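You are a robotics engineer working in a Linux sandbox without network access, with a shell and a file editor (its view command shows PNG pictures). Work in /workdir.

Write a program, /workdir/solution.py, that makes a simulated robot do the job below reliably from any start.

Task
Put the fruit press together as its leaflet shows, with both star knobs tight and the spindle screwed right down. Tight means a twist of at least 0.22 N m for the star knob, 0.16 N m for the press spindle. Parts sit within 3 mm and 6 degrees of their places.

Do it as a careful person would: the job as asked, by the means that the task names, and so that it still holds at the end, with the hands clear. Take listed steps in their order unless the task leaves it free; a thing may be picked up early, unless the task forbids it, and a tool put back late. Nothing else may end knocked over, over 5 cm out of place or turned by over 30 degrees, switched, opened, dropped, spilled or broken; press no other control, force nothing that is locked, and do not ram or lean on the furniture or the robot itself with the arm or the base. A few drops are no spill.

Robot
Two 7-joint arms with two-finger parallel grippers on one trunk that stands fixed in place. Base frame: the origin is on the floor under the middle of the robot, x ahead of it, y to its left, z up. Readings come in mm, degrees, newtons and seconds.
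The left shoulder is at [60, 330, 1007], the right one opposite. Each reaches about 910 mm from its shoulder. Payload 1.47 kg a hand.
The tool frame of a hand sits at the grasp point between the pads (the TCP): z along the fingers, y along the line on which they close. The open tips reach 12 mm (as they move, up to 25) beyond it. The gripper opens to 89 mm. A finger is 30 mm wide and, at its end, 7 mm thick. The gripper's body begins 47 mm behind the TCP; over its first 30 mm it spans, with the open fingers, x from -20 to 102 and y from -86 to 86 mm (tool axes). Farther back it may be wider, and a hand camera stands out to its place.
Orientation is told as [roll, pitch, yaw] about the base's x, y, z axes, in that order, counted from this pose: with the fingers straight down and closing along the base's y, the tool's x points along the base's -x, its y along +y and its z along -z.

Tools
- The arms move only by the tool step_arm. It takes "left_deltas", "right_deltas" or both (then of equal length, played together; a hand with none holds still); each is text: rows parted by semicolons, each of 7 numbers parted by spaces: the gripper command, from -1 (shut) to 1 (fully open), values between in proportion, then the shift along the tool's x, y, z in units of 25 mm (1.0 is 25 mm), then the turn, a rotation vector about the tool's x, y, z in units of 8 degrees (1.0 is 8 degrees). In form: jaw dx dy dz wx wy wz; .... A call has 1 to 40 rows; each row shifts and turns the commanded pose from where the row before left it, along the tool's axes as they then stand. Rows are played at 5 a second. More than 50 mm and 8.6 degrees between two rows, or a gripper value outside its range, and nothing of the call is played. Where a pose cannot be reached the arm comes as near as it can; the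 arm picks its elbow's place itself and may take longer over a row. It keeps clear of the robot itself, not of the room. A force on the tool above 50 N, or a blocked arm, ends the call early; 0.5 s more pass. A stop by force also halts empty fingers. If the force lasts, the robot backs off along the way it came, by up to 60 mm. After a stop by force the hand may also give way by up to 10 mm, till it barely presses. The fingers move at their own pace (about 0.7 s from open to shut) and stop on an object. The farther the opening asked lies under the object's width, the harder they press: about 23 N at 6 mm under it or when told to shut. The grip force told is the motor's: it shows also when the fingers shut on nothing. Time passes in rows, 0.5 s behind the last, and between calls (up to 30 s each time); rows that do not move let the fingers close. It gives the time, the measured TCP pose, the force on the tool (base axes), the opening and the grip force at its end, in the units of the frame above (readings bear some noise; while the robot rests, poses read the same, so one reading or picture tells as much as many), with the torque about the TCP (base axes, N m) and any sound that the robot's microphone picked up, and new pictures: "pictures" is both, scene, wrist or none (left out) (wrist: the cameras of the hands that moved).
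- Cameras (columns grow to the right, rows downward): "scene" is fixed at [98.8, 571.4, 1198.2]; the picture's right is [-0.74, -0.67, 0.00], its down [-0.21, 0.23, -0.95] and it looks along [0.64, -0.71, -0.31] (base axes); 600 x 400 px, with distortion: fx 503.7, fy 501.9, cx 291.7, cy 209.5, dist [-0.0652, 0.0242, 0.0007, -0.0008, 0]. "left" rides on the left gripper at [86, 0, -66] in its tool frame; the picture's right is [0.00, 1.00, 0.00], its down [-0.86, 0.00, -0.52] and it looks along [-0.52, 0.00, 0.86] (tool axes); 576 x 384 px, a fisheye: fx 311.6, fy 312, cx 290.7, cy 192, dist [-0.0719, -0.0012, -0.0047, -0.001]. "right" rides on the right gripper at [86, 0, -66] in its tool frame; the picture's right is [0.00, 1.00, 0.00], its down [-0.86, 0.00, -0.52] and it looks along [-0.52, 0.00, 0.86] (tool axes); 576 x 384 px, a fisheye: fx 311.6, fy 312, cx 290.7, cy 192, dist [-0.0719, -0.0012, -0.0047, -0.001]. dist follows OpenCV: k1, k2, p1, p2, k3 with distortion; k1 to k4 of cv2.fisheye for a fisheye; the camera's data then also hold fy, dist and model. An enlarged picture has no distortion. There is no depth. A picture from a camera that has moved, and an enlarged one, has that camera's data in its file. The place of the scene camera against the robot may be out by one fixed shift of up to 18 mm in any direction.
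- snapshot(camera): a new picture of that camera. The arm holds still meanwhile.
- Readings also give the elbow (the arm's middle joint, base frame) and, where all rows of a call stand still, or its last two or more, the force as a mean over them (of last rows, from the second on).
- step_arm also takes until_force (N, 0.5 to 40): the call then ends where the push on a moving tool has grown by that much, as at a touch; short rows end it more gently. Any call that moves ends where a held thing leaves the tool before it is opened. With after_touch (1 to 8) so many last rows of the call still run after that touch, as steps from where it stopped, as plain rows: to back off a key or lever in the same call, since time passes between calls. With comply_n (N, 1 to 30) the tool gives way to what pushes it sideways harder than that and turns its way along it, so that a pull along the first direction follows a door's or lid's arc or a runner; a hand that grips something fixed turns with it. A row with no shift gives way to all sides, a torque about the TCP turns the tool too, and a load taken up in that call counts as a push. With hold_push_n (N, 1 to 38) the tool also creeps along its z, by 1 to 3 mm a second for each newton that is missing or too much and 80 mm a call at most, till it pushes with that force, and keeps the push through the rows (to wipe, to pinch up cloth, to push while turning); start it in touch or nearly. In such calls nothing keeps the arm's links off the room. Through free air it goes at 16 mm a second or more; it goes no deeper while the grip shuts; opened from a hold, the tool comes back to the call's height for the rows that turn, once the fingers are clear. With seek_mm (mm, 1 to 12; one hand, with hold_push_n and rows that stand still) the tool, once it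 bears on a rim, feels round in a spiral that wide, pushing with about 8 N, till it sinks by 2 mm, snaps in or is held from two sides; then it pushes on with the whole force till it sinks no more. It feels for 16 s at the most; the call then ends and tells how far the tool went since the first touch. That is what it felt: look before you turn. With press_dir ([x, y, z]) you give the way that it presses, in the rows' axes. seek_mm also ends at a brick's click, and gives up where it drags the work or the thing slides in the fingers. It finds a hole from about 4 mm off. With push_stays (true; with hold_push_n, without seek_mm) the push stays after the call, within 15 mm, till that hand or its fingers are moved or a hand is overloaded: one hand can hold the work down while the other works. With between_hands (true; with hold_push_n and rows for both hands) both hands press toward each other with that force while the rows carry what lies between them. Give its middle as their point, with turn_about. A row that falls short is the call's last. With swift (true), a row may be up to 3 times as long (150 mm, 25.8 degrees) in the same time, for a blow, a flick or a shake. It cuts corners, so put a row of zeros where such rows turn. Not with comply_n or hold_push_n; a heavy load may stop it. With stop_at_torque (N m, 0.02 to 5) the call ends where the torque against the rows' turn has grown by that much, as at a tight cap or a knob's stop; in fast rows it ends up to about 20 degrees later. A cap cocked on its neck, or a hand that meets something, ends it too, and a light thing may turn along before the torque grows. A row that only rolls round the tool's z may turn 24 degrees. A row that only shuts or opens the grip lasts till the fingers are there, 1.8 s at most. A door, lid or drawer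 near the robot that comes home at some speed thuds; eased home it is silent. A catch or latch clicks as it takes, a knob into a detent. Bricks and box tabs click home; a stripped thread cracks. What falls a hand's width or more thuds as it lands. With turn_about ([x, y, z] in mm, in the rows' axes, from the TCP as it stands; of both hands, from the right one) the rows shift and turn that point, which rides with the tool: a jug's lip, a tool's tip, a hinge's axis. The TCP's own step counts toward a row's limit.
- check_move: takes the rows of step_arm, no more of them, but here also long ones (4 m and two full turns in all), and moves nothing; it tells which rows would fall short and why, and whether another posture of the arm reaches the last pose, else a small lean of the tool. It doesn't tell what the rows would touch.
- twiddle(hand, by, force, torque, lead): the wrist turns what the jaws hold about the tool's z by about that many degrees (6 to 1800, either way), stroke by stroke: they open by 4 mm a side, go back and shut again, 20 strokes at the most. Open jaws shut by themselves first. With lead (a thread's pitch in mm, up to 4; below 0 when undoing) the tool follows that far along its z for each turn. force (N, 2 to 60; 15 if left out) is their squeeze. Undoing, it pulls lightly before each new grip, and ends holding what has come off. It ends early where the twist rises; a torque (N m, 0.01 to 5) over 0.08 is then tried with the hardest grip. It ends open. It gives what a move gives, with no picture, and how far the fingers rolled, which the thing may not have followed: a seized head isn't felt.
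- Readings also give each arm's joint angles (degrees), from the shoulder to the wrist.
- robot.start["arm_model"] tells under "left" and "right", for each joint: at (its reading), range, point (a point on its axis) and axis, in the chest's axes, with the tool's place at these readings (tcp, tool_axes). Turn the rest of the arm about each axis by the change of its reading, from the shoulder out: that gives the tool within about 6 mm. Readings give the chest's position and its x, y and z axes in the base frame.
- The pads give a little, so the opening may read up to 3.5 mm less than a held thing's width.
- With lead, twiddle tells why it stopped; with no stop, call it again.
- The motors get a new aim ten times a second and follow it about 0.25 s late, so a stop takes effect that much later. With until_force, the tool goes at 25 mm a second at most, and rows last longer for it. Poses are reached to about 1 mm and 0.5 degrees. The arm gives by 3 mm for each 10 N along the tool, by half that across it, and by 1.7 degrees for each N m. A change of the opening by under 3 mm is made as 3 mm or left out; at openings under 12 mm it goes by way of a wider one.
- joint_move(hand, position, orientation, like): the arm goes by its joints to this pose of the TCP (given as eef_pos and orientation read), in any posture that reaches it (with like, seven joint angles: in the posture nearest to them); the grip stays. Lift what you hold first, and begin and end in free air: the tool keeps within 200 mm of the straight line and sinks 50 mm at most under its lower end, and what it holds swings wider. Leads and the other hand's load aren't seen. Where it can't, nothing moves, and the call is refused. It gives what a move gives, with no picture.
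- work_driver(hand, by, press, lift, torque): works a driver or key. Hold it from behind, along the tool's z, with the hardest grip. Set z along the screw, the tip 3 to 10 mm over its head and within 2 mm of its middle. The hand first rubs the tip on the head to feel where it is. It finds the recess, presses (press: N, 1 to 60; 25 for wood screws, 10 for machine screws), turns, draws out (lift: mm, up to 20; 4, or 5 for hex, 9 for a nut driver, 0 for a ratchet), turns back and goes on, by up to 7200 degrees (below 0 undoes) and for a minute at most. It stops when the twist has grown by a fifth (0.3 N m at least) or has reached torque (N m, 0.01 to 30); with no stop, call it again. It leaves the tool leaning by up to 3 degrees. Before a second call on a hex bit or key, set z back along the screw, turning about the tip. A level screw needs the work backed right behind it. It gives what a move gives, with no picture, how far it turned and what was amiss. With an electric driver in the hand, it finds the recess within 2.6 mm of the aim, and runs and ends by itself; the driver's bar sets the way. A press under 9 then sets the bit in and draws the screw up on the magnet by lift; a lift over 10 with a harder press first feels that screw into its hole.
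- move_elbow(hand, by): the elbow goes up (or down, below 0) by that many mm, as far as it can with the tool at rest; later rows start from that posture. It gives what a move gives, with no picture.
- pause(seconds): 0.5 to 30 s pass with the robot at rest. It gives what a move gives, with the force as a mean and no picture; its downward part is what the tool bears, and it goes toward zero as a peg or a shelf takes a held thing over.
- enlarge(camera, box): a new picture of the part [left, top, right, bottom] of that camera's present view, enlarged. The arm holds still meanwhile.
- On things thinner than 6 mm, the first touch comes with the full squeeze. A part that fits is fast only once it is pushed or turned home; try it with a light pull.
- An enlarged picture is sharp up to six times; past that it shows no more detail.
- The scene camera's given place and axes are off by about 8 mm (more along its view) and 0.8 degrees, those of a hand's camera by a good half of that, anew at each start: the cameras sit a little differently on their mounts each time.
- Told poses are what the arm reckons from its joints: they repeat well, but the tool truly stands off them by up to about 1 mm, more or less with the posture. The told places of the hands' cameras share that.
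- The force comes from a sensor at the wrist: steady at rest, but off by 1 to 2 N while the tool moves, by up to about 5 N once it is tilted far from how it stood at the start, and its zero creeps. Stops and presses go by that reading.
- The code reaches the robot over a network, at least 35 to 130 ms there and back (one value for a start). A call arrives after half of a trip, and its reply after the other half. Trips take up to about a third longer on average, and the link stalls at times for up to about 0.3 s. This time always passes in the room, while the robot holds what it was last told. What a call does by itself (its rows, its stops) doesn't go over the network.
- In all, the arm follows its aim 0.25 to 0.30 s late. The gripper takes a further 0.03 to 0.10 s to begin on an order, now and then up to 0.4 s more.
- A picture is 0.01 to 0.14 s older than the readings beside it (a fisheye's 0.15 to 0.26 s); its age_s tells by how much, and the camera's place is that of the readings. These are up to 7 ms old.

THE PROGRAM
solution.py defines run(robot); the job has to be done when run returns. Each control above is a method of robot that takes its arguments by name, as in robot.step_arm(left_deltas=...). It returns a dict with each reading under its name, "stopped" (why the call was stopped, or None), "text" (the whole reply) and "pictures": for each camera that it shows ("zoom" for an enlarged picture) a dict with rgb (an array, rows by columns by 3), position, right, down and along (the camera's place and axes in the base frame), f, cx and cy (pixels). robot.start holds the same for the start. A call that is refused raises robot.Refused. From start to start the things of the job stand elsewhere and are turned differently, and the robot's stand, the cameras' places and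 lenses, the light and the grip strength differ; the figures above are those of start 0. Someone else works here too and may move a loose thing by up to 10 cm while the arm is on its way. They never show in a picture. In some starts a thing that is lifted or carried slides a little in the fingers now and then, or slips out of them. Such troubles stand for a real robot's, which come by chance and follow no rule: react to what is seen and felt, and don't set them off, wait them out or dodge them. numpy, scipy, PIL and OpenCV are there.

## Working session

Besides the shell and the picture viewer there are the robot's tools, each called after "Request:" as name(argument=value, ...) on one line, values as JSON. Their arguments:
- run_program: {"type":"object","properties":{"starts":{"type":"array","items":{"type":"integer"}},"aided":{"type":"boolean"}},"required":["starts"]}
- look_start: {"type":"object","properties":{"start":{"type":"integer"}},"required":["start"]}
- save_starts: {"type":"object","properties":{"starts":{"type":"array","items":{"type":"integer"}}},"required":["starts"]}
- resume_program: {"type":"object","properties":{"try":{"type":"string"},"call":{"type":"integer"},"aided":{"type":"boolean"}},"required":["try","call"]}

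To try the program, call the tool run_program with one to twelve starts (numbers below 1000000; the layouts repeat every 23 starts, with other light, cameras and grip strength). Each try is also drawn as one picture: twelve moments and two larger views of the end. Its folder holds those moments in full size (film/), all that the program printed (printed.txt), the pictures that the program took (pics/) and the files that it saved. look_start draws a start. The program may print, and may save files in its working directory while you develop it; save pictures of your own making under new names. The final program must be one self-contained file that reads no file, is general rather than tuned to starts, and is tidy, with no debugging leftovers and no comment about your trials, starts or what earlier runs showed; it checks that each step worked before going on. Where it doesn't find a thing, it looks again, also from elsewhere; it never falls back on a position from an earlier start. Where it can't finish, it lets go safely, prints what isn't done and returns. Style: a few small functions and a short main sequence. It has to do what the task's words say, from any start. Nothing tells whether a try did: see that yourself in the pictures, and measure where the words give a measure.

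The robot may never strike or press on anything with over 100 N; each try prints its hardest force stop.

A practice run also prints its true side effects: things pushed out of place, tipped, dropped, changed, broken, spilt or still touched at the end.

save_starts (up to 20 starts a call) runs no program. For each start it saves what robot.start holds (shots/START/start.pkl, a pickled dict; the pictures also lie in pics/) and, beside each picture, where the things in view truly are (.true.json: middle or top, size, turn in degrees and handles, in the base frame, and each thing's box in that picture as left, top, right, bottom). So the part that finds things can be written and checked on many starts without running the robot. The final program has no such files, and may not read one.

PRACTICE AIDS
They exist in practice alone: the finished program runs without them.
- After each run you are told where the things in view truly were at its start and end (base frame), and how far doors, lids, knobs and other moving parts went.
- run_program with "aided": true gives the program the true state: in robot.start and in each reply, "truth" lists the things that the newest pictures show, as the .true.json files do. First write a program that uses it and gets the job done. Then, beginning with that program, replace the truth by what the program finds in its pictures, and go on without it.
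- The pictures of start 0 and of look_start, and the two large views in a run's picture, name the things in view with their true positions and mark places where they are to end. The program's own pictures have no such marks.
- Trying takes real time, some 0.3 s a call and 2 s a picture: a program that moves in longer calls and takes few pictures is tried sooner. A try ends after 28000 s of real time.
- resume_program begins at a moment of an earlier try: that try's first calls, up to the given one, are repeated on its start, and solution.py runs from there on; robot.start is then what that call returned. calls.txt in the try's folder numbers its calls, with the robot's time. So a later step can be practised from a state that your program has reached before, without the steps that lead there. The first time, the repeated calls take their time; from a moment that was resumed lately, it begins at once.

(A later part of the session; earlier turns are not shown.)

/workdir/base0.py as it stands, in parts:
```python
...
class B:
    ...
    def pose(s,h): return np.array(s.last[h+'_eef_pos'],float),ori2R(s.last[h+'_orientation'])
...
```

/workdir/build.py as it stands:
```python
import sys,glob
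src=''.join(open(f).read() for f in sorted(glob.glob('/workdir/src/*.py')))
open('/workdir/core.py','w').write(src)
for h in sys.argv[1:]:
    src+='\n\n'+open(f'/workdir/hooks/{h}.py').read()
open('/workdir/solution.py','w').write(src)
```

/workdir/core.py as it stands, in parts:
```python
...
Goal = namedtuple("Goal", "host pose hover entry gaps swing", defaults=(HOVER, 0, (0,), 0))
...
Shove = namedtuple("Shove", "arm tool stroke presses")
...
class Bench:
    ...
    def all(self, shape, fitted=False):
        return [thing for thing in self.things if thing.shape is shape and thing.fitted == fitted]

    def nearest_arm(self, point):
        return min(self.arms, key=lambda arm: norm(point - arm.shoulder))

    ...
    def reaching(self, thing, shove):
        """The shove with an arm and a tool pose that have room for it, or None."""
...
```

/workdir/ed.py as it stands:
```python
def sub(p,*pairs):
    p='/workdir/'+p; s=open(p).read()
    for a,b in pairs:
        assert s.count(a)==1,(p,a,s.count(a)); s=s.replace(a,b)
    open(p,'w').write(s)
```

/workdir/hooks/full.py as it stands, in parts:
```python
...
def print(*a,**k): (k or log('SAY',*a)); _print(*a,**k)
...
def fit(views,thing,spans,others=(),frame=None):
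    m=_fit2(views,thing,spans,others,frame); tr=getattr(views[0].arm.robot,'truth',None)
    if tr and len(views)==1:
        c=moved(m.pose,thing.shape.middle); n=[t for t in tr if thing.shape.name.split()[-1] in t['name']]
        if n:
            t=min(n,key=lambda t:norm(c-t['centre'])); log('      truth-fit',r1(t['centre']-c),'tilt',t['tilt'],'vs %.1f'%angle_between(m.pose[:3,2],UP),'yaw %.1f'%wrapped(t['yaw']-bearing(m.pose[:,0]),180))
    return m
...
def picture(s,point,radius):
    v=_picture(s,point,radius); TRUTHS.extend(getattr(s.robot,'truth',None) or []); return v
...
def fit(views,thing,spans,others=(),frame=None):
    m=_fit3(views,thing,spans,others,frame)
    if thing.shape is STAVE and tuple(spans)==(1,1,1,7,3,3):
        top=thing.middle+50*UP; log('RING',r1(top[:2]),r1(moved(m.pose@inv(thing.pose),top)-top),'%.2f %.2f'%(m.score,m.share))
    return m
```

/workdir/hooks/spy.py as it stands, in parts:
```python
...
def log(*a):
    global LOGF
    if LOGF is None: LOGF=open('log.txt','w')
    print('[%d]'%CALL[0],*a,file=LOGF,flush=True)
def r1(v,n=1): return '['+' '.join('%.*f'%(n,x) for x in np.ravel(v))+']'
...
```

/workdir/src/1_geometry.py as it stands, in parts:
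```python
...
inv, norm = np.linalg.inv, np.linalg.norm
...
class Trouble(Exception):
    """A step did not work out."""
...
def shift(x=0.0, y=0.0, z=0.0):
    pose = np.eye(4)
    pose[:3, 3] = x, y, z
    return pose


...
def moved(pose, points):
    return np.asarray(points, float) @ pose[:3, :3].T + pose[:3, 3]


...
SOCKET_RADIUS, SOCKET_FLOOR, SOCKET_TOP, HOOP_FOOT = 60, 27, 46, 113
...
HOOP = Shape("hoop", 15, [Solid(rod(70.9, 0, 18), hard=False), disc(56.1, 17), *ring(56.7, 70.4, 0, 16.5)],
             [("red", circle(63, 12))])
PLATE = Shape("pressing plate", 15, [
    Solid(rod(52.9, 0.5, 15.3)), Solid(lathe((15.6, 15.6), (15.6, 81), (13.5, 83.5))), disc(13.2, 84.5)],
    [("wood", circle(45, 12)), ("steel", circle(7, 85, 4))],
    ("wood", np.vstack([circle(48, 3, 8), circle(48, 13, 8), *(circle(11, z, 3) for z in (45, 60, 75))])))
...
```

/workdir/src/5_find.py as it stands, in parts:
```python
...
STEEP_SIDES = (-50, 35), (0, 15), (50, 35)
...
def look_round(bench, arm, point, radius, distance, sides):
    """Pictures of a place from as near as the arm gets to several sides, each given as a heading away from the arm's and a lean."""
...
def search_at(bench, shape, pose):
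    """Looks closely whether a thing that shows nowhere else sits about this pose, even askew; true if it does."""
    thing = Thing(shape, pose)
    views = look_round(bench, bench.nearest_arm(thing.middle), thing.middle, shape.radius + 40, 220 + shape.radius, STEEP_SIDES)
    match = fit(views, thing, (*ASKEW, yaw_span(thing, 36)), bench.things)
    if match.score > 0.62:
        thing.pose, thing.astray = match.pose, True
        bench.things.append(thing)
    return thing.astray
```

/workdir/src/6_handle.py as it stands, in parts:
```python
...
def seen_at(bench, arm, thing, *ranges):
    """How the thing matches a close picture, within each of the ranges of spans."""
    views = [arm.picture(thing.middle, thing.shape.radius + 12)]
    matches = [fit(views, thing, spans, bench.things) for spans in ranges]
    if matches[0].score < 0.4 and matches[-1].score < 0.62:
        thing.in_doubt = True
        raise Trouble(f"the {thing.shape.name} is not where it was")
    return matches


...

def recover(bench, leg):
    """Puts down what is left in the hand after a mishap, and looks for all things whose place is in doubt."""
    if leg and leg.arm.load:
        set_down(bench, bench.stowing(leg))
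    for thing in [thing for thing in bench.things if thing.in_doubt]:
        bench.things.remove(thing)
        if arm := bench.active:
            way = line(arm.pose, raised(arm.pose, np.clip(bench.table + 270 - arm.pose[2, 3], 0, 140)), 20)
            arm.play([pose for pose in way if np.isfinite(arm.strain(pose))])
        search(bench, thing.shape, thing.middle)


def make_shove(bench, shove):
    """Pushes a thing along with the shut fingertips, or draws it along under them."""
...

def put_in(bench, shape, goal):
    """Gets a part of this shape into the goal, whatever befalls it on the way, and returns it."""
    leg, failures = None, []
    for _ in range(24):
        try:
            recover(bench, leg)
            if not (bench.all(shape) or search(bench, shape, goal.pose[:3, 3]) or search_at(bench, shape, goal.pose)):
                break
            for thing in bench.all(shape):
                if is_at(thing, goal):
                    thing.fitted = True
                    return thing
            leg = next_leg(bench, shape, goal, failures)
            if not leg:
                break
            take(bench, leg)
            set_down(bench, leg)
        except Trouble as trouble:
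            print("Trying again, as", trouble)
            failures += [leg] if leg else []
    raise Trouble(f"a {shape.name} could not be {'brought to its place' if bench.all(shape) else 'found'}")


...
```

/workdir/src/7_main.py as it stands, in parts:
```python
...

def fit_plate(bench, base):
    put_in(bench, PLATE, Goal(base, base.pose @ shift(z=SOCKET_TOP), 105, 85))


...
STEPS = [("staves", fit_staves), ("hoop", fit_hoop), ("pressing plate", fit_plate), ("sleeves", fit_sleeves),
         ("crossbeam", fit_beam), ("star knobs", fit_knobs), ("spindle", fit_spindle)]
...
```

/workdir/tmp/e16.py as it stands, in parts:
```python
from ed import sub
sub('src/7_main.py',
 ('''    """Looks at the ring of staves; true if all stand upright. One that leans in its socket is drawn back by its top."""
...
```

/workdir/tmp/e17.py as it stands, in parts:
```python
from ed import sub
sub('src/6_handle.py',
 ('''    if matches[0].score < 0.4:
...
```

```bash
cd /workdir && ./lg.sh 032_start48 328 396 170 | grep -v "truth-fit" | cut -c1-170; grep -n -E "HOOP|PLATE|SOCKET|STAVE" src/3_vision.py src/1_geometry.py src/2_arm.py src/4_plan.py | head -40
```

```text
[328] l t624 8 [717.2 -95.6 977.3] [-0.3 30.3 150.2] F [0.8 -0.1 -2.2] T [0.00 0.05 -0.02] w 32.0
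[329] fit pressing plate pics 329 1 at [727.3 -100.6 893.6] step [0.7 -0.1 -0.1 0.1 -0.2 0.1] score 0.93 share 0.88
[330] fit base pics 330 1 at [725.7 -100.6 741.2] step [0.2 -0.3 0.0 0.0 0.0 -0.1] score 0.83 share 0.57
[330] INJECT [-5, 0]
[331] l t625 2 [710.9 -92.4 961.9] [0.5 30.4 150.3] F [1.2 -0.2 -2.6] T [0.01 0.04 0.00] w 32.0
[332] l t626 1 [711.1 -92.6 963.3] [0.4 30.3 150.3] F [0.8 -0.1 -2.3] T [-0.01 0.05 -0.02] w 32.0
[333] l t627 1 [711.6 -92.2 962.5] [-0.1 30.5 150.0] F [0.7 -0.2 -2.3] T [0.00 0.03 0.00] w 32.0
[334] l t628 1 [711.0 -92.9 963.0] [-0.1 30.5 150.0] F [0.5 -0.1 -2.5] T [-0.01 0.00 -0.01] w 32.0
[335] l t630 6 {'until_force': 4} [711.6 -92.1 948.7] [0.2 30.2 150.5] F [1.3 -0.5 -0.1] T [0.00 0.09 -0.02] w 32.0
[335] LOWER False [-0.1 0.6 77.7]
[336] l t631 4 {'until_force': 15} [712.0 -92.1 975.1] [0.2 30.2 150.4] F [0.5 -0.2 -2.6] T [0.02 -0.01 0.01] w 32.0
[337] l t632 2 [715.1 -94.4 975.3] [0.4 30.6 150.5] F [1.0 -0.2 -2.5] T [0.01 0.05 -0.01] w 32.0
[338] fit pressing plate pics 338 1 at [720.3 -97.9 891.2] step [-0.1 -0.0 0.4 -0.1 -4.7 -0.1] score 0.87 share 0.87
[339] fit base pics 339 1 at [725.3 -100.7 741.2] step [-0.2 -0.4 0.0 0.0 0.0 -0.2] score 0.85 share 0.54
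[340] l t634 2 [714.2 -94.6 962.0] [-0.2 35.0 150.2] F [0.6 -0.1 -1.9] T [0.02 0.04 0.00] w 32.0
[341] l t636 6 {'until_force': 4} [714.3 -94.3 947.4] [-0.2 35.0 149.7] F [1.0 0.0 -1.7] T [0.01 0.05 -0.03] w 32.0
[342] l t637 3 {'until_force': 4} [714.0 -94.5 939.1] [0.0 35.3 150.4] F [0.9 -0.1 -2.4] T [0.01 0.05 -0.02] w 32.0
[343] l t642 24 {'until_force': 5} [713.9 -95.4 870.1] [0.3 35.2 150.2] F [0.5 -0.4 -0.3] T [0.04 -0.05 0.01] w 32.0
[344] l t643 1 [713.9 -93.4 870.2] [0.3 35.0 150.2] F [0.6 -0.6 -1.6] T [0.05 0.01 0.00] w 32.0
[345] l t644 1 [714.7 -94.3 872.5] [-0.3 35.1 149.9] F [0.8 -0.3 -2.6] T [0.02 0.00 0.00] w 32.0
[346] l t645 1 [713.8 -94.9 872.4] [-0.3 35.2 149.9] F [0.6 -0.1 -2.5] T [0.00 0.00 0.00] w 32.0
[346] LOWER True [-0.0 -0.3 1.9]
[347] l t646 1 [713.9 -94.9 872.7] [-0.2 35.2 149.9] F [0.4 -0.6 -0.9] T [0.05 -0.04 0.04] w 48.5
[348] l t648 6 [714.1 -94.9 927.7] [-0.2 35.2 149.9] F [0.7 -0.1 -1.0] T [-0.02 -0.02 -0.01] w 48.5
[349] fit pressing plate pics 349 1 at [725.2 -100.6 790.7] step [-0.3 -0.8 3.5 0.5 -0.0 0.0] score 0.69 share 0.86
[349] fit pressing plate pics 349 1 at [725.2 -99.3 787.5] step [-0.2 -0.0 0.3 1.4 0.0 0.0] score 0.70 share 0.86
[349] TRUE [(' hoop', [723.0, -101.0, 862.0], 0), ('plate', [724.0, -101.0, 828.0], 0)]
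[349] planned in
[349] TAKE pressing plate l g4 w32 take (718 -93 871) lean30 h-45 c1.5 | put (717 -95 871) lean30 h-30 c1.1 gap0 
[350] l t650 3 [717.6 -93.0 926.1] [0.3 29.9 135.7] F [0.6 -0.1 -1.0] T [-0.02 -0.01 -0.02] w 48.5
[351] fit pressing plate pics 351 1 at [725.4 -101.1 787.2] step [-0.1 -0.8 -0.0 0.0 0.0 0.0] score 0.71 share 0.91
[352] l t652 4 [718.6 -93.5 910.6] [-0.3 29.9 134.9] F [0.5 -0.1 -0.6] T [0.00 0.01 -0.01] w 48.5
[353] l t654 6 {'until_force': 6} [718.0 -93.9 869.9] [0.3 29.9 135.7] F [0.3 0.0 -0.5] T [-0.01 -0.02 0.00] w 48.5
[354] l t655 1 [718.1 -94.1 870.9] [0.3 29.9 135.7] F [0.6 -0.3 -0.4] T [-0.02 0.01 0.00] w 32.0
[355] l t657 5 [717.6 -94.0 895.8] [0.3 29.9 135.7] F [0.5 -0.4 -2.3] T [0.05 0.02 0.01] w 32.0
[356] l t660 8 [716.8 -95.1 974.7] [-0.2 30.2 150.1] F [0.3 -0.5 -2.4] T [0.07 -0.02 0.03] w 32.0
[357] fit pressing plate pics 357 1 at [725.8 -99.8 891.8] step [-0.3 -0.0 0.2 0.1 -0.4 0.0] score 0.91 share 0.88
[358] fit base pics 358 1 at [725.4 -100.7 741.2] step [-0.0 -0.4 0.0 0.0 0.0 -0.0] score 0.88 share 0.57
[358] INJECT [0, 4.5]
[359] l t661 2 [718.2 -91.4 962.0] [0.4 30.0 150.3] F [0.7 -0.4 -2.0] T [0.06 0.05 0.01] w 32.0
[360] l t662 1 [719.0 -91.8 962.1] [0.0 30.7 150.6] F [0.6 0.5 -1.8] T [-0.05 0.04 -0.06] w 32.0
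[361] l t663 1 [718.8 -91.8 961.7] [-0.1 30.1 150.0] F [0.4 -0.5 -2.3] T [0.06 -0.01 0.03] w 32.0
[362] l t665 6 {'until_force': 4} [718.4 -91.7 946.4] [-0.1 30.1 150.0] F [0.1 -0.6 -2.3] T [0.02 0.00 0.03] w 32.0
[363] l t666 3 {'until_force': 4} [719.4 -91.3 940.3] [0.2 30.6 150.7] F [0.0 -0.8 -1.8] T [0.07 0.02 0.03] w 32.0
[364] l t672 25 {'until_force': 5} [718.2 -92.9 870.8] [0.4 30.2 150.2] F [-0.3 -1.6 0.1] T [-0.03 0.02 0.00] w 32.0 stopped in row 25 (left hand): the force on the tool 
[365] l t673 1 [717.7 -92.1 871.3] [0.5 30.3 150.5] F [-0.1 -3.1 -2.4] T [-0.23 0.12 -0.05] w 32.0
[366] l t673 1 [717.6 -91.9 872.2] [0.1 29.9 150.2] F [-1.1 -3.2 -2.7] T [-0.27 0.16 -0.01] w 32.0
[367] l t674 1 [717.9 -91.8 872.5] [0.1 30.3 150.6] F [-1.9 -3.5 -3.0] T [-0.23 0.27 -0.01] w 32.0
[368] l t675 1 [718.5 -92.0 873.0] [0.2 30.3 150.6] F [-2.2 -3.6 -3.0] T [-0.23 0.24 0.01] w 32.0
[368] LOWER True [-0.3 -0.4 2.9]
[369] l t676 1 [718.6 -91.9 873.4] [0.3 30.3 150.7] F [0.4 -0.6 -0.5] T [0.08 -0.01 0.03] w 48.5
[370] l t678 6 [720.6 -90.3 930.1] [-0.4 30.7 150.0] F [0.5 -0.2 -1.1] T [0.00 -0.02 0.00] w 48.5
[371] fit pressing plate pics 371 1 at [727.0 -99.3 790.4] step [1.7 1.5 3.1 -0.6 0.2 0.0] score 0.67 share 0.93
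[371] fit pressing plate pics 371 1 at [727.1 -99.4 787.5] step [1.5 1.3 0.2 -0.6 -0.2 -0.0] score 0.69 share 0.93
[371] TRUE [(' hoop', [724.0, -93.0, 862.0], 0), ('plate', [726.0, -97.0, 828.0], 0)]
[371] planned in
[371] TAKE pressing plate l g4 w32 take (718 -93 871) lean30 h-45 c1.5 | put (717 -95 871) lean30 h-30 c1.1 gap0 
[372] l t681 3 [718.6 -92.9 926.5] [-0.2 29.9 135.3] F [0.4 -0.5 -0.4] T [0.07 0.02 0.02] w 48.5
[373] fit pressing plate pics 373 1 at [726.1 -98.3 787.2] step [0.6 2.0 -0.0 0.0 0.0 0.0] score 0.73 share 0.90
[374] l t683 4 [718.1 -91.0 910.3] [-0.2 29.9 135.3] F [0.3 -0.4 -0.3] T [0.05 0.00 0.02] w 48.5
[375] l t685 6 {'until_force': 6} [719.8 -91.2 871.3] [0.4 29.9 135.1] F [0.3 -0.5 -0.4] T [0.06 -0.01 0.02] w 48.5
[376] l t686 1 [719.8 -91.2 871.4] [0.4 29.9 135.1] F [0.6 -0.1 -0.3] T [0.05 0.04 -0.01] w 31.7
[377] l t688 5 [718.9 -91.1 896.5] [0.4 29.9 135.1] F [0.5 -0.3 -2.7] T [-0.01 0.00 -0.01] w 31.7
[378] l t690 8 [717.6 -95.2 976.2] [-0.3 30.1 150.4] F [0.4 -0.7 -2.1] T [0.09 0.00 0.03] w 31.7
[379] fit pressing plate pics 379 1 at [726.6 -99.4 892.2] step [0.6 -0.1 0.3 0.2 -0.4 0.1] score 0.91 share 0.88
[380] fit base pics 380 1 at [725.6 -100.7 741.2] step [0.1 -0.4 0.0 0.0 0.0 -0.0] score 0.88 share 0.57
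[380] INJECT [4.5, 0]
[381] l t692 2 [720.7 -98.0 963.3] [0.5 30.4 150.7] F [0.8 -0.2 -2.1] T [0.03 0.06 -0.02] w 31.7
[382] l t694 6 {'until_force': 4} [721.1 -97.8 957.1] [0.9 30.6 150.4] F [0.5 -0.3 -0.7] T [0.03 0.01 0.01] w 31.7 stopped in row 5 (left hand): the force on the tool cha
[382] LOWER False [0.4 -0.9 86.0]
[383] l t695 3 {'until_force': 15} [720.3 -98.2 975.7] [0.7 30.1 150.3] F [0.6 -0.2 -2.2] T [0.04 0.02 -0.01] w 31.7
[384] l t696 2 [716.9 -94.7 976.9] [0.1 30.3 150.5] F [0.4 -0.2 -2.4] T [0.03 0.00 -0.01] w 31.7
[385] fit pressing plate pics 385 1 at [726.0 -99.8 893.1] step [0.1 0.1 -0.0 -0.1 0.0 -0.0] score 0.94 share 0.88
[386] fit base pics 386 1 at [725.5 -100.4 741.2] step [-0.0 -0.1 0.0 0.0 0.0 -0.1] score 0.85 share 0.57
[387] l t698 2 [716.4 -95.8 962.4] [0.1 30.2 150.0] F [0.5 -0.4 -2.0] T [0.05 0.03 0.01] w 31.7
[388] l t700 6 {'until_force': 4} [716.5 -95.9 956.7] [0.6 30.6 150.2] F [1.3 0.1 -1.3] T [0.00 0.10 -0.02] w 31.7 stopped in row 6 (left hand): the force on the tool cha
[388] LOWER False [0.1 -1.4 85.7]
[389] l t701 3 {'until_force': 15} [716.2 -95.5 976.2] [-0.1 30.3 150.4] F [0.7 -0.5 -2.2] T [0.08 0.04 0.02] w 31.7
[390] l t702 2 [717.0 -95.3 976.3] [0.4 30.1 150.1] F [0.8 0.0 -2.3] T [-0.01 0.04 -0.01] w 31.7
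[391] fit pressing plate pics 391 1 at [725.3 -101.0 892.5] step [-0.0 0.1 -0.1 -0.3 0.0 -0.2] score 0.94 share 0.88
[392] fit base pics 392 1 at [725.6 -101.1 741.2] step [0.1 -0.8 0.0 0.0 0.0 -0.2] score 0.87 share 0.57
[393] l t704 2 [716.6 -96.0 962.5] [-0.1 30.2 150.4] F [0.7 -0.1 -1.9] T [0.02 0.07 -0.01] w 31.7
[394] l t705 6 {'until_force': 4} [716.5 -96.5 957.6] [-0.4 30.6 149.7] F [0.5 -0.6 -0.7] T [0.01 0.05 0.02] w 31.7 stopped in row 6 (left hand): the force on the tool ch
[394] LOWER False [0.3 -0.7 86.6]
[395] l t707 3 {'until_force': 15} [716.1 -96.2 975.4] [-0.4 30.5 149.7] F [0.4 -0.1 -2.5] T [0.02 -0.02 0.00] w 31.7
[395] SAY the pressing plate does not go in
[395] planned in
[395] TAKE pressing plate r g2 w32 take (718 -103 975) lean20 h15 c3.2 | put (718 -102 870) lean20 h15 c0.4 gap0 
[396] l t717 36 [616.0 461.7 902.4] [0.1 25.9 176.5] F [0.8 0.0 -2.4] T [0.02 0.02 -0.01] w 31.7
src/1_geometry.py:238:SOCKET_RADIUS, SOCKET_FLOOR, SOCKET_TOP, HOOP_FOOT = 60, 27, 46, 113
src/1_geometry.py:242:    *ring(87.2, 90.8, 20, 39.4), *ring(52, 70, 20, SOCKET_TOP), Solid(rod(87, 20, SOCKET_FLOOR), seen=False),
src/1_geometry.py:249:STAVE = Shape("stave", 180, [Solid(np.vstack([slab(11.9, 5, 3, 97), slab(10.8, 3.9, 0, 100)]))],
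src/1_geometry.py:254:FULL_RACK = Shape("stave rack", 180, RACK.solids + [Solid(moved(slot, STAVE.solids[0].corners)) for slot in SLOTS],
src/1_geometry.py:257:HOOP = Shape("hoop", 15, [Solid(rod(70.9, 0, 18), hard=False), disc(56.1, 17), *ring(56.7, 70.4, 0, 16.5)],
src/1_geometry.py:259:PLATE = Shape("pressing plate", 15, [
src/1_geometry.py:295:    STAVE: (UPRIGHT, ON_FACE, ON_FACE @ ACROSS), HOOP: (UPRIGHT,), PLATE: (UPRIGHT, turn("x", 119)),
src/1_geometry.py:350:    STAVE: [grip_at((0, 0, 100), 0, lean, forward, depth, 10, 17, (22 - depth) / 5 + (forward - 13) / 9)
src/1_geometry.py:358:    HOOP: [grip_at((0, side * 62.7, 18), 0, lean, 30 * cos(lean) + 0.4 * (lean - 45), 13, 16.5, 32)
src/1_geometry.py:362:    PLATE: [grip_at((0, 0, 85), 0, lean, 15, depth, 32, 48, (30 - depth) / 8)
src/4_plan.py:283:                   and (not other.fitted or other.shape is thing.shape is STAVE)]
```

```bash
cd /workdir; ./lg.sh 032_start48 740 999 170 | cut -c1-170 | tail -25; grep -n "def reaching" -A32 src/4_plan.py; grep -n "def look_round" -A28 src/5_find.py; sed -n 255,264p src/1_geometry.py; grep -n "def fit" -A48 src/3_vision.py
```

```text
[743] l t1810 36 [671.2 -37.3 1010.4] [0.0 55.9 -137.8] F [1.1 1.2 -2.6] T [0.01 -0.02 -0.01] w 32.0
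[744] l t1812 6 [672.3 -37.8 939.1] [-0.1 55.8 -137.9] F [0.6 0.8 -3.1] T [0.06 -0.06 -0.01] w 32.0
[746] l t1817 21 [724.4 53.5 982.9] [0.5 30.6 157.6] F [-2.0 2.5 7.2] T [-0.26 0.20 -0.14] w 32.0
[747] l t1826 36 [623.0 517.1 1068.3] [-1.0 24.8 179.0] F [0.8 1.0 -2.5] T [-0.12 0.04 -0.06] w 32.0
[748] l t1827 2 [620.4 539.9 1081.1] [0.1 25.1 179.8] F [0.7 0.9 -2.4] T [-0.09 0.04 -0.06] w 32.0
[749] l t1828 1 [620.4 539.5 1081.0] [0.1 25.1 179.8] F [0.8 0.8 -2.3] T [-0.08 0.06 -0.05] w 32.0
[750] l t1837 36 [724.8 53.8 990.9] [0.0 29.9 157.3] F [0.8 1.0 -2.1] T [-0.10 0.07 -0.08] w 32.0
[751] l t1838 2 [725.0 53.8 982.3] [0.4 30.4 157.4] F [-1.7 2.4 5.9] T [-0.22 0.17 -0.12] w 32.0
[752] GUESS 30 pressing plate 0.71[796 17 776] 0.71[795 18 783] 0.71[760 51 862]
[752] EXAMINED 0.27 [688.5 -17.0 902.9] up [0.00 0.00 1.00]
[752] NOT FOUND truth ([624.0, 540.0, 1035.0], 5, -62.0) ([623.0, 540.0, 1035.0], 5, -62.0) ([708.0, 550.0, 1033.0], 1, -62.0) ([578.0, 400.0, 1036.0], 1, -62.0) ([708.0,
[753] l t1861 36 [621.7 517.6 1066.1] [-0.4 24.9 179.1] F [0.7 0.4 -2.7] T [-0.03 0.02 -0.01] w 32.0
[754] l t1862 2 [620.4 539.3 1081.2] [-0.1 25.1 179.8] F [0.3 0.4 -2.6] T [-0.03 -0.03 -0.01] w 32.0
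[755] l t1863 1 [619.6 540.1 1080.5] [-0.1 25.1 179.9] F [0.6 0.3 -2.5] T [-0.01 0.02 -0.01] w 32.0
[756] r t1866 13 [682.7 -72.9 1012.2] [0.1 34.7 149.0] F [-0.1 0.1 0.2] T [0.00 0.01 -0.01] w 0.0
[758] r t1869 8 [738.7 -96.6 1019.1] [0.3 15.0 -160.8] F [0.0 0.3 -0.3] T [-0.02 0.01 -0.02] w 0.0
[760] r t1871 8 [706.6 -148.1 1013.1] [0.0 35.1 -111.1] F [-0.2 0.0 -0.7] T [0.08 -0.02 -0.02] w 0.0
[761] SAY Not done: pressing plate; a pressing plate could not be found.
[762] r t1875 12 [620.0 -540.4 1079.9] [0.0 25.2 179.9] F [-0.3 0.4 -0.3] T [-0.05 -0.04 -0.03] w 0.0
[763] r t1876 1 [621.6 -491.8 1081.2] [-0.3 19.9 -179.8] F [-0.4 -0.2 -0.3] T [0.04 -0.06 -0.01] w 0.0
[764] r t1877 1 [616.6 -445.4 1081.3] [0.2 15.8 -179.3] F [-0.3 0.3 0.1] T [-0.01 -0.04 -0.02] w 0.0
[765] r t1879 1 [607.2 -404.7 1081.5] [0.7 13.2 -179.3] F [-0.4 -0.2 -0.1] T [0.05 -0.05 -0.01] w 0.0
[766] r t1880 1 [594.1 -365.6 1081.6] [0.8 11.5 -179.4] F [-0.4 0.2 -0.5] T [-0.01 -0.07 -0.01] w 0.0
[767] r t1881 1 [619.9 -540.7 1081.4] [0.0 25.0 -179.9] F [-0.3 -0.3 -0.2] T [0.05 -0.02 0.01] w 0.0
[767] END real 3272 rss 385 cpu 477
308:    def reaching(self, thing, shove):
309-        """The shove with an arm and a tool pose that have room for it, or None."""
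310-        def is_free(arm, tools, skip):
311-            return np.isfinite(arm.strain(np.array(tools))).all() and all(self.clearance(arm, tool, 0, skip) > 1.5 for tool in tools)
312-
313-        spot = shove.tool[:3, 3]
314-        for heading, lean, arm in itertools.product((0, -25, 25, -50, 50, -80, 80), (20, 8, 35, 50, 65), self.arms):
315-            tool = grip_at(spot, bearing(spot - arm.shoulder) + heading, lean, 30 * cos(lean), 0, 0, 0).pose
316-            if (is_free(arm, line(raised(tool, HOVER + 15), tool, 15)[::-1], thing if shove.presses else None)
317-                    and is_free(arm, line(tool, shift(*shove.stroke) @ tool, 12)[::-1], thing)):
318-                return shove._replace(arm=arm, tool=tool)
319-        return None
320-
321-    def shoving(self, thing):
322-        """The shove that brings a thing best into the open, or None. Chance decides between those about as good."""
323-        moves, shoves = zip(*self.shoves(thing), (np.zeros(3), None))
324-        rooms = np.minimum(self.freedom(np.vstack([thing.points[::19] + move for move in moves]), thing), 60)
325-        worths = rooms.reshape(len(moves), -1).mean(axis=1) - np.abs(norm(moves, axis=1) - 50) / 15 + np.random.normal(0, 1, len(moves))
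326-        return next(filter(None, (self.reaching(thing, shoves[i]) for i in np.argsort(-worths) if shoves[i])), None)
327-
328-    def stowing(self, leg):
329-        """The leg that puts the load of an unfinished one down at the handiest station."""
330-        thing, grip = leg.take.thing, leg.grip._replace(pose=leg.arm.grip)
331-        puts = [(self.best_clear(leg.arm, grip, stances, self.efforts([grip], stances, goal)[self.arms.index(leg.arm)]), goal)
332-                for goal in self.stations(thing) for stances in [stances_at(goal, thing.shape, thing)]]
333-        puts = [(put, goal) for put, goal in puts if put.pose is not None]
334-        if not puts:
335-            raise Trouble(f"no place to put the {thing.shape.name} down")
336-        return Leg(leg.arm, grip, leg.take, *min(puts, key=lambda pair: pair[0].cost + norm(step_between(thing.pose, pair[0].pose)[3:]) / 20))
22:def look_round(bench, arm, point, radius, distance, sides):
23-    """Pictures of a place from as near as the arm gets to several sides, each given as a heading away from the arm's and a lean."""
24-    def tools(aside, lean):
25-        for back, farther, steeper, swing in DEVIATIONS:
26-            axes = pointing(bearing(outward) + aside + swing, lean - steeper)
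27-            yield shift(*point - 3 * back * outward - moved(axes @ CAMERA, (0, 0, distance + 3 * farther))) @ axes
28-
29-    outward = square_to(UP, point - arm.shoulder)
30-    return [view for side in sides for view in look_from(bench, arm, tools(*side), point, radius)]
31-
32-
33-def survey(bench, offset=0):
34-    """Looks over the whole table, and notes its colour as each camera sees it."""
35-    spots = [(arm, x + offset, np.sign(arm.shoulder[1]) * (y - offset))
36-             for arm in bench.arms for x, y in ((700, 550), (570, 400), (700, 240), (570, 90))]
37-    views = [view for arm, x, y in spots for view in
38-             look_from(bench, arm, (shift(x - back, y, 1080) @ pointing(0, 31) for back in range(0, 200, 8)), None, 1000)]
39-    for arm in bench.arms:
40-        arm.table_tones = np.median([view.table_tones(bench.table) for view in views if view.arm is arm], axis=0)
41-    return views
42-
43-
44-def yaw_span(thing, degrees):
45-    """How far to search a thing's turn about the upright; not at all for a round one."""
46-    return degrees if thing.shape.period > 15 or not is_upright(thing.pose) else 0
47-
48-
49-def find(bench, views, shape):
50-    """The best match for a thing of this shape that stands on the table and is none of the known things, or None."""
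                  [("slate", grid(range(-100, 101, 40), (-12, 12), [6])),
                   ("pale wood", np.array([moved(slot, (0, 0, 95)) for slot in SLOTS]))], spacing=20)
HOOP = Shape("hoop", 15, [Solid(rod(70.9, 0, 18), hard=False), disc(56.1, 17), *ring(56.7, 70.4, 0, 16.5)],
             [("red", circle(63, 12))])
PLATE = Shape("pressing plate", 15, [
    Solid(rod(52.9, 0.5, 15.3)), Solid(lathe((15.6, 15.6), (15.6, 81), (13.5, 83.5))), disc(13.2, 84.5)],
    [("wood", circle(45, 12)), ("steel", circle(7, 85, 4))],
    ("wood", np.vstack([circle(48, 3, 8), circle(48, 13, 8), *(circle(11, z, 3) for z in (45, 60, 75))])))
SLEEVE = Shape("sleeve", 15, [Solid(rod(11, 0, 60)), disc(11, 60), disc(4.5, 59.9), disc(11, 0), disc(4.5, 0.08)],
               [("steel", circle(8.3, 60, 8)), ("no steel", grid([0], [0], [59]))],
149:def fit(views, thing, spans, others=(), frame=None):
150-    """Lays the thing's outline on the pictures' edges, by steps within spans along and about the frame's axes.
151-
152-    Each of several pictures may be a little displaced. The score tells how much of the visible outline lies on edges,
153-    the share how much of the outline is visible, and the weight (a matrix) how well each step is known.
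154-    """
155-    frame = shift(*thing.middle) if frame is None else frame
156-    others = [other for other in others if other is not thing]
157-    slips = [(len(views) > 1) * view.f / norm(thing.middle - view.camera[:3, 3]) for view in views]
158-    spans, trial = np.r_[spans, np.repeat(slips, 2)], Thing(thing.shape, thing.pose)
159-    total, free, search, blur = np.zeros(len(spans)), spans > 0, spans[:6], np.inf
160-    for reach in (None, None, None, 3.0, 3.0, 2.0, 2.0):
161-        if reach is None and blur < 1.6 + max(slips) / 2:
162-            continue
163-        points, normals, shares = zip(*(view.outline(trial, others) for view in views))
164-        sideways = block_diag(*normals)
165-        if len(sideways) < 12:
166-            return Match(thing.pose, 0.0, 0.0, None)
167-        rates = np.hstack([np.vstack([view.rates(*outline, frame @ nudge(total[:6]))
168-                                      for view, *outline in zip(views, points, normals)]), sideways])
169-
170-        def strength_at(offsets):
171-            return np.vstack([view.edge_strength(*outline, offsets) for view, *outline
172-                              in zip(views, points, normals, total[6:].reshape(-1, 2)) if len(outline[0])])
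173-
174-        if reach is None:
175-            step, spacing, blur = best_grid_step(strength_at, rates[:, :6], search, 1 + max(slips) / 2)
176-            total[:6], search = total[:6] + step, np.minimum(1.5 * spacing, spans[:6])
177-        else:
178-            offsets, strength = nearest_edges(strength_at, reach)
179-            step, prior = np.zeros(free.sum()), 4 / spans[free] ** 2
180-            trust = 20 * len(views) / len(rates) / (0.15 + 0.05 * (rates[:, :3] ** 2).sum(axis=1).mean())
181-            for _ in range(5):
182-                misses = offsets - rates[:, free] @ step
183-                weighted = trust * rates[:, free].T * strength ** 2 / (1 + (misses / 0.9) ** 2)
184-                weight = weighted @ rates[:, free] + np.diag(prior)
185-                step = np.linalg.solve(weight, weighted @ offsets - prior * total[free])
186-            total[free] += step
187-        trial.pose = frame @ nudge(total[:6]) @ inv(frame) @ thing.pose
188-    return Match(trial.pose, float(np.mean(np.minimum(strength / 0.55, 1) * (np.abs(misses) < 1.4))), max(shares), weight)
189-
190-
191-# ---------------------------------------------------------------- telling things by their colours
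192-
193-def placed(values):
194-    """The poses for rows of x, y, z, roll, slope and yaw."""
195-    poses = np.tile(np.eye(4), (len(values), 1, 1))
196-    poses[:, :3, :3], poses[:, :3, 3] = Rotation.from_euler("yxz", values[:, 3:], degrees=True).as_matrix(), values[:, :3]
197-    return poses
```

```bash
cd /workdir && cat > tmp/e18.py <<'EOF'
from ed import sub
sub('6_handle.py',
 ('''def put_in(bench, shape, goal):
    """Gets a part of this shape into the goal, whatever befalls it on the way, and returns it."""
''','''def put_in(bench, shape, goal, tend=lambda bench: None):
    """Gets a part of this shape into the goal, whatever befalls it on the way, and returns it.

    Before and after each leg, tend may see to what takes the part.
    """
'''),
 ('''            recover(bench, leg)
''','''            recover(bench, leg)
            tend(bench)
'''),
 ('matches[-1].score < 0.62','matches[-1].score < 0.5'))
sub('5_find.py',('match.score > 0.62:\n        thing.pose, thing.astray','match.score > 0.55:\n        thing.pose, thing.astray'))
sub('7_main.py',
 ('''def fit_plate(bench, base):
    put_in(bench, PLATE, Goal(base, base.pose @ shift(z=SOCKET_TOP), 105, 85))
''','''def right_basket(bench):
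    """Looks whether the hoop is over the middle of the base, and draws a leaning basket back by it."""
    hoop = bench.all(HOOP, fitted=True)[0]
    for _ in range(3):
        views = look_round(bench, bench.nearest_arm(hoop.middle), hoop.middle, 110, 270, STEEP_SIDES)
        match = fit(views, hoop, (9, 9, 2, 1, 1, 0), bench.things)
        aside = (match.pose - hoop.pose)[:3, 3] * (1, 1, 0)
        if match.score < 0.55 or norm(aside) < 2:
            return
        spots = [moved(hoop.pose, (0, 0, 18)) + aside * (1 + side * 63 / norm(aside)) for side in (1, -1)]
        if shove := next(filter(None, (bench.reaching(hoop, Shove(None, shift(*spot), -aside, True)) for spot in spots)), None):
            print("Trying again, as the basket leans")
            make_shove(bench, shove)


def fit_plate(bench, base):
    put_in(bench, PLATE, Goal(base, base.pose @ shift(z=SOCKET_TOP), 105, 85), right_basket)
'''))
EOF
PYTHONPATH=. python tmp/e18.py; grep -n "put_in" hooks/*.py; sed -n 1,200p hooks/spy.py | grep -n "def fit" -A10
cat > hooks/leanexp.py <<'EOF'
class Stop(Exception): pass
def search(*a,**k): raise Trouble('search not allowed in this experiment')
def TR(bench,tag):
    a=bench.active; a.picture(bench.all(HOOP,True)[0].middle,80)
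    log('TRUE',tag,[(x['name'][-5:],x['centre'],x['tilt']) for x in a.robot.truth if x['name'][-5:] in('plate',' hoop')])
def lean(bench,d):
    hoop=bench.all(HOOP,True)[0]; d=np.array(d,float)
    for side in (1,-1):
        s=bench.reaching(hoop,Shove(None,shift(*moved(hoop.pose,(0,0,18))+side*63*d/norm(d)),d,True))
        if s: make_shove(bench,s); break
    else: log('NO SHOVE',d)
    TR(bench,'leaned')
def fit_plate2(bench,base):
    goal=base.pose@shift(z=SOCKET_TOP)
    log('SEARCH_AT empty',search_at(bench,PLATE,goal))
    lean(bench,(0,7,0))
    fit_plate(bench,base); TR(bench,'plate in')
    for d in ((6,0,0),(-3,-3,0)):
        lean(bench,d); right_basket(bench); TR(bench,'righted')
    bench.things.remove(bench.all(PLATE,True)[0]); log('SEARCH_AT',search_at(bench,PLATE,goal),r1(bench.things[-1].pose[:3,3]))
STEPS[2]=('pressing plate',fit_plate2)
EOF
cat hooks/full.py | head -60
```

```text
hooks/drop.py:23:_put_in2=put_in
hooks/drop.py:24:def put_in(bench,shape,goal):
hooks/drop.py:26:    return _put_in2(bench,shape,goal)
hooks/drop.py:39:_put_in3=put_in
hooks/drop.py:40:def put_in(bench,shape,goal):
hooks/drop.py:53:    return _put_in3(bench,shape,goal)
hooks/full.py:10:_put_in=put_in
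hooks/full.py:11:def put_in(bench,shape,goal):
hooks/full.py:15:    t=_put_in(bench,shape,goal); save(bench); log('DONE',shape.name); return t
hooks/plateexp.py:16:        t=_put_in(bench,PLATE,goal)
31:def fit(views,thing,spans,others=(),frame=None):
32-    t=time.time(); m=_fit(views,thing,spans,others,frame); F=shift(*thing.middle) if frame is None else frame
33-    step=step_between(F,m.pose@inv(thing.pose)@F)
34-    if len(views)==1 or m.score>.4: log('  fit',thing.shape.name,'pics',views[0].call,len(views),'at',r1(m.pose[:3,3]),'step',r1(step),'of',r1(spans,0),'score %.2f share %.2f'%(m.score,m.share),'%.1fs'%(time.time()-t))
35-    FITS.append(dict(views=[(v.call,v.arm.side,v.tool,v.width,v.arm.mount) for v in views],shape=thing.shape.name,before=thing.pose,after=m.pose,spans=spans,frame=frame,others=dumpthings(o for o in others if o is not thing),score=m.score,share=m.share))
36-    return m
37-def save(bench,name=None):
38-    pickle.dump(dict(things=dumpthings(bench.things),table=bench.table,call=CALL[0],active=bench.active and bench.active.side,
39-        arms={a.side:dict(mount=a.mount,opening=a.opening,shoulder=a.shoulder,lens=a.lens if name else None) for a in bench.arms}),open(name or 'state_%d.pkl'%CALL[0],'wb'))
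40-    pickle.dump(FITS,open('fits.pkl','wb'))
41-def inventory(bench):
def tooldesc(arm,t): return '(%.0f %.0f %.0f) lean%.0f h%.0f %s'%(*t[:3,3],angle_between(t[:3,2],-UP),bearing(t[:3,2]),'' if t[2,0]>=0 else 'CAMLOW')
def desc(p):
    g=p.grip
    return '%s %s g%d w%d take %s c%.1f | put %s c%.1f gap%d %s'%(p.take.thing.shape.name,p.arm.side[0],([x is g for x in GRIPS[p.take.thing.shape]]+[True]).index(True),g.width,tooldesc(p.arm,p.take.pose@g.pose),p.take.cost%40,tooldesc(p.arm,p.put.pose@g.pose),p.put.cost,p.put.gap,'' if p.goal.host else 'STATION up%.0f'%abs(p.goal.pose[2,2]))
_take=take
def take(bench,leg):
    save(bench); log('TAKE',desc(leg)); return _take(bench,leg)
_print=print
def print(*a,**k): (k or log('SAY',*a)); _print(*a,**k)
_put_in=put_in
def put_in(bench,shape,goal):
    for t in bench.all(shape,True):
        if norm(t.pose[:2,3]-goal.pose[:2,3])<5: return t
    log('PUT_IN',shape.name,r1(goal.pose[:3,3]),'real %.0f'%(time.time()-T0))
    t=_put_in(bench,shape,goal); save(bench); log('DONE',shape.name); return t
_fit2=fit
def fit(views,thing,spans,others=(),frame=None):
    m=_fit2(views,thing,spans,others,frame); tr=getattr(views[0].arm.robot,'truth',None)
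    if tr and len(views)==1:
        c=moved(m.pose,thing.shape.middle); n=[t for t in tr if thing.shape.name.split()[-1] in t['name']]
        if n:
            t=min(n,key=lambda t:norm(c-t['centre'])); log('      truth-fit',r1(t['centre']-c),'tilt',t['tilt'],'vs %.1f'%angle_between(m.pose[:3,2],UP),'yaw %.1f'%wrapped(t['yaw']-bearing(m.pose[:,0]),180))
    return m
_tw=Arm.twist
def twist(s,axis):
    v=_tw(s,axis); log('      twist %.3f'%v); return v
Arm.twist=twist
T0=time.time()
def restore(robot,path):
    W=pickle.load(open(path,'rb')); s0=pickle.load(open('/workdir/shots/0/start.pkl','rb')); W0=pickle.load(open(os.path.join(os.path.dirname(path),'world.pkl'),'rb'))
    robot.start=dict(robot.start,arm_model=s0['arm_model'],pictures={k:W0['arms'][k]['lens'] for k in('left','right')})
    bench=Bench(robot); bench.table=W['table']; CALL[0]=W['call']
    for n,p,f in W['things']: t=Thing(SHAPES[n],p); t.fitted=f; bench.things.append(t)
    for a in bench.arms:
        a.mount=W['arms'][a.side]['mount']; a.opening=W['arms'][a.side]['opening']
        if a.side==W['active']: bench.active=a
    return bench
_run=run; _gb=get_bearings; _Bench=Bench; CFG={}
def run(robot):
    global Bench,get_bearings
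    robot=Spy(robot); cfg=json.load(open('/workdir/tmp/cfg.json')) if os.path.exists('/workdir/tmp/cfg.json') else {}
    bench=restore(robot,cfg['state']) if robot.start['time']>0 else _Bench(robot)
    Bench=lambda r:bench
    def gb(b):
        if not b.things: _gb(b)
        log(inventory(b)); log('table',b.table,[r1(step_between(np.eye(4),a.mount),2) for a in b.arms]); save(b,'world.pkl')
    get_bearings=gb
    key=['%d,%d'%tuple(t['centre'][:2]) for t in robot.start.get('truth',[]) if 'hoop' in t['name']]
    CFG.update(cfg); CFG.update(cfg.get(key[0] if key else '',{})); CFG['bench']=bench
    STEPS[:]=[s for s in STEPS if s[0] not in CFG.get('skip',[])]
    try: _run(robot)
    except Exception as e: log(traceback.format_exc()); _print('FAIL',repr(e))
    import resource; save(bench); log('END real %.0f'%(time.time()-T0),'rss',resource.getrusage(0).ru_maxrss>>10,'cpu %.0f'%time.process_time())
# record searches
SEARCHES=[]; TRUTHS=[]
def recs(views): return [(v.call,v.arm.side,v.tool,v.width,v.arm.mount) for v in views]
def stray_truth(bench,shape,truths):
    c={tuple(t['centre']):t for t in truths if shape.name.split()[-1] in t['name'] and all(norm(o.middle-t['centre'])>7 for o in bench.things if o.shape is shape)}
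    return list(c.values())
_picture=Arm.pictureTraceback (most recent call last):
  File "/workdir/tmp/e18.py", line 2, in <module>
    sub('6_handle.py',
    ~~~^^^^^^^^^^^^^^^
     ('''def put_in(bench, shape, goal):
     ^^^^^^^^^^^^^^^^^^^^^^^^^^^^^^^^^^^
    ...<10 lines>...
    '''),
    ^^^^^
     ('matches[-1].score < 0.62','matches[-1].score < 0.5'))
     ^^^^^^^^^^^^^^^^^^^^^^^^^^^^^^^^^^^^^^^^^^^^^^^^^^^^^^^
  File "/workdir/ed.py", line 2, in sub
    p='/workdir/'+p; s=open(p).read()
                       ~~~~^^^
FileNotFoundError: [Errno 2] No such file or directory: '/workdir/6_handle.py'
```

```bash
cd /workdir && sed -i "s#sub('#sub('src/#; s#            make_shove(bench, shove)#            with suppress(Trouble):\n                make_shove(bench, shove)#" tmp/e18.py && PYTHONPATH=. python tmp/e18.py && sed -i 's/def put_in(bench,shape,goal)/def put_in(bench,shape,goal,*a)/; s/_put_in\([23]*\)(bench,shape,goal)/_put_in\1(bench,shape,goal,*a)/' hooks/full.py hooks/drop.py && python build.py spy full leanexp && grep -n "def right_basket" -A18 solution.py && grep -n "def search_at" -A10 solution.py && python -c "import solution" && cat tmp/cfg.json; grep -n "search" hooks/full.py | head
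```

```text
1695:def right_basket(bench):
1696-    """Looks whether the hoop is over the middle of the base, and draws a leaning basket back by it."""
1697-    hoop = bench.all(HOOP, fitted=True)[0]
1698-    for _ in range(3):
1699-        views = look_round(bench, bench.nearest_arm(hoop.middle), hoop.middle, 110, 270, STEEP_SIDES)
1700-        match = fit(views, hoop, (9, 9, 2, 1, 1, 0), bench.things)
1701-        aside = (match.pose - hoop.pose)[:3, 3] * (1, 1, 0)
1702-        if match.score < 0.55 or norm(aside) < 2:
1703-            return
1704-        spots = [moved(hoop.pose, (0, 0, 18)) + aside * (1 + side * 63 / norm(aside)) for side in (1, -1)]
1705-        if shove := next(filter(None, (bench.reaching(hoop, Shove(None, shift(*spot), -aside, True)) for spot in spots)), None):
1706-            print("Trying again, as the basket leans")
1707-            with suppress(Trouble):
1708-                make_shove(bench, shove)
1709-
1710-
1711-def fit_plate(bench, base):
1712-    put_in(bench, PLATE, Goal(base, base.pose @ shift(z=SOCKET_TOP), 105, 85), right_basket)
1713-
1298:def search_at(bench, shape, pose):
1299-    """Looks closely whether a thing that shows nowhere else sits about this pose, even askew; true if it does."""
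1300-    thing = Thing(shape, pose)
1301-    views = look_round(bench, bench.nearest_arm(thing.middle), thing.middle, shape.radius + 40, 220 + shape.radius, STEEP_SIDES)
1302-    match = fit(views, thing, (*ASKEW, yaw_span(thing, 36)), bench.things)
1303-    if match.score > 0.55:
1304-        thing.pose, thing.astray = match.pose, True
1305-        bench.things.append(thing)
1306-    return thing.astray
1307-
1308-
{"state": "/workdir/runs/028_start48/state_224.pkl", "skip": ["sleeves", "crossbeam", "star knobs", "spindle"], "inject": [null, null, [-3.5, 0], [-5, 0], [0, 4.5], [4.5, 0], null]}54:# record searches
67:    SEARCHES.append(dict(shape=shape.name,views=recs(views),area=area,things=dumpthings(bench.things),table=bench.table,truth=tr)); pickle.dump(SEARCHES,open('searches.pkl','wb'))
72:_search=search
73:def search(bench,shape,near):
74:    TRUTHS.clear(); known=[t for t in bench.things]; log('SEARCH',shape.name); r=_search(bench,shape,near); keep=bench.things; bench.things=known
```

Request:
resume_program(try="028_start48", call=224, aided=true)

```text
start 48: the program ran to its end; ended at 726 s after 165 calls; force stops 0; side effects: none; picture: runs/033_start48/film.png
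truly, at the start (base frame, mm): basket stave middle [634.0, 300.0, 796.0], turned -90.0 degrees; basket stave middle [634.0, 262.0, 796.0], turned -90.0 degrees; basket stave middle [634.0, 224.0, 796.0], turned -90.0 degrees; basket stave middle [634.0, 186.0, 796.0], turned -90.0 degrees; basket stave middle [634.0, 148.0, 796.0], turned -90.0 degrees; basket stave middle [634.0, 110.0, 796.0], turned -90.0 degrees; basket stave middle [706.0, 300.0, 796.0], turned -90.0 degrees; basket stave middle [706.0, 262.0, 796.0], turned -90.0 degrees; basket stave middle [706.0, 224.0, 796.0], turned -90.0 degrees; basket stave middle [706.0, 186.0, 796.0], turned -90.0 degrees; basket stave middle [706.0, 148.0, 796.0], turned -90.0 degrees; basket stave middle [706.0, 110.0, 796.0], turned -90.0 degrees; basket hoop middle [786.0, -358.0, 749.0], turned 160.0 degrees; pressing plate middle [884.0, 251.0, 782.0], turned -135.0 degrees; press crossbeam middle [545.0, -54.0, 754.0], turned -98.0 degrees; spacer sleeve middle [523.0, 122.0, 770.0], turned 20.0 degrees
truly, at the end (base frame, mm): basket stave middle [664.0, -101.0, 817.0], turned -90.0 degrees; basket stave middle [673.0, -131.0, 817.0], turned 120.0 degrees; basket stave middle [695.0, -152.0, 817.0], turned 150.0 degrees; basket stave middle [725.0, -160.0, 817.0], turned -180.0 degrees; basket stave middle [776.0, -130.0, 817.0], turned -120.0 degrees; basket stave middle [755.0, -153.0, 817.0], turned -150.0 degrees; basket stave middle [725.0, -41.0, 817.0], turned 0.0 degrees; basket stave middle [695.0, -49.0, 817.0], turned 30.0 degrees; basket stave middle [673.0, -70.0, 817.0], turned -120.0 degrees; basket stave middle [777.0, -71.0, 817.0], turned -60.0 degrees; basket stave middle [754.0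, -49.0, 817.0], turned -30.0 degrees; basket stave middle [785.0, -100.0, 817.0], turned -90.0 degrees; basket hoop middle [724.0, -102.0, 862.0], turned 176.0 degrees; pressing plate middle [724.0, -101.0, 828.0], turned -166.0 degrees; press crossbeam middle [545.0, -54.0, 754.0], turned -98.0 degrees; spacer sleeve middle [523.0, 122.0, 770.0], turned 20.0 degrees
Trying again, as a stave leans in its socket
Trying again, as the basket leans
Trying again, as the basket leans
Trying again, as the basket leans
Trying again, as the basket leans
Trying again, as the basket leans
```

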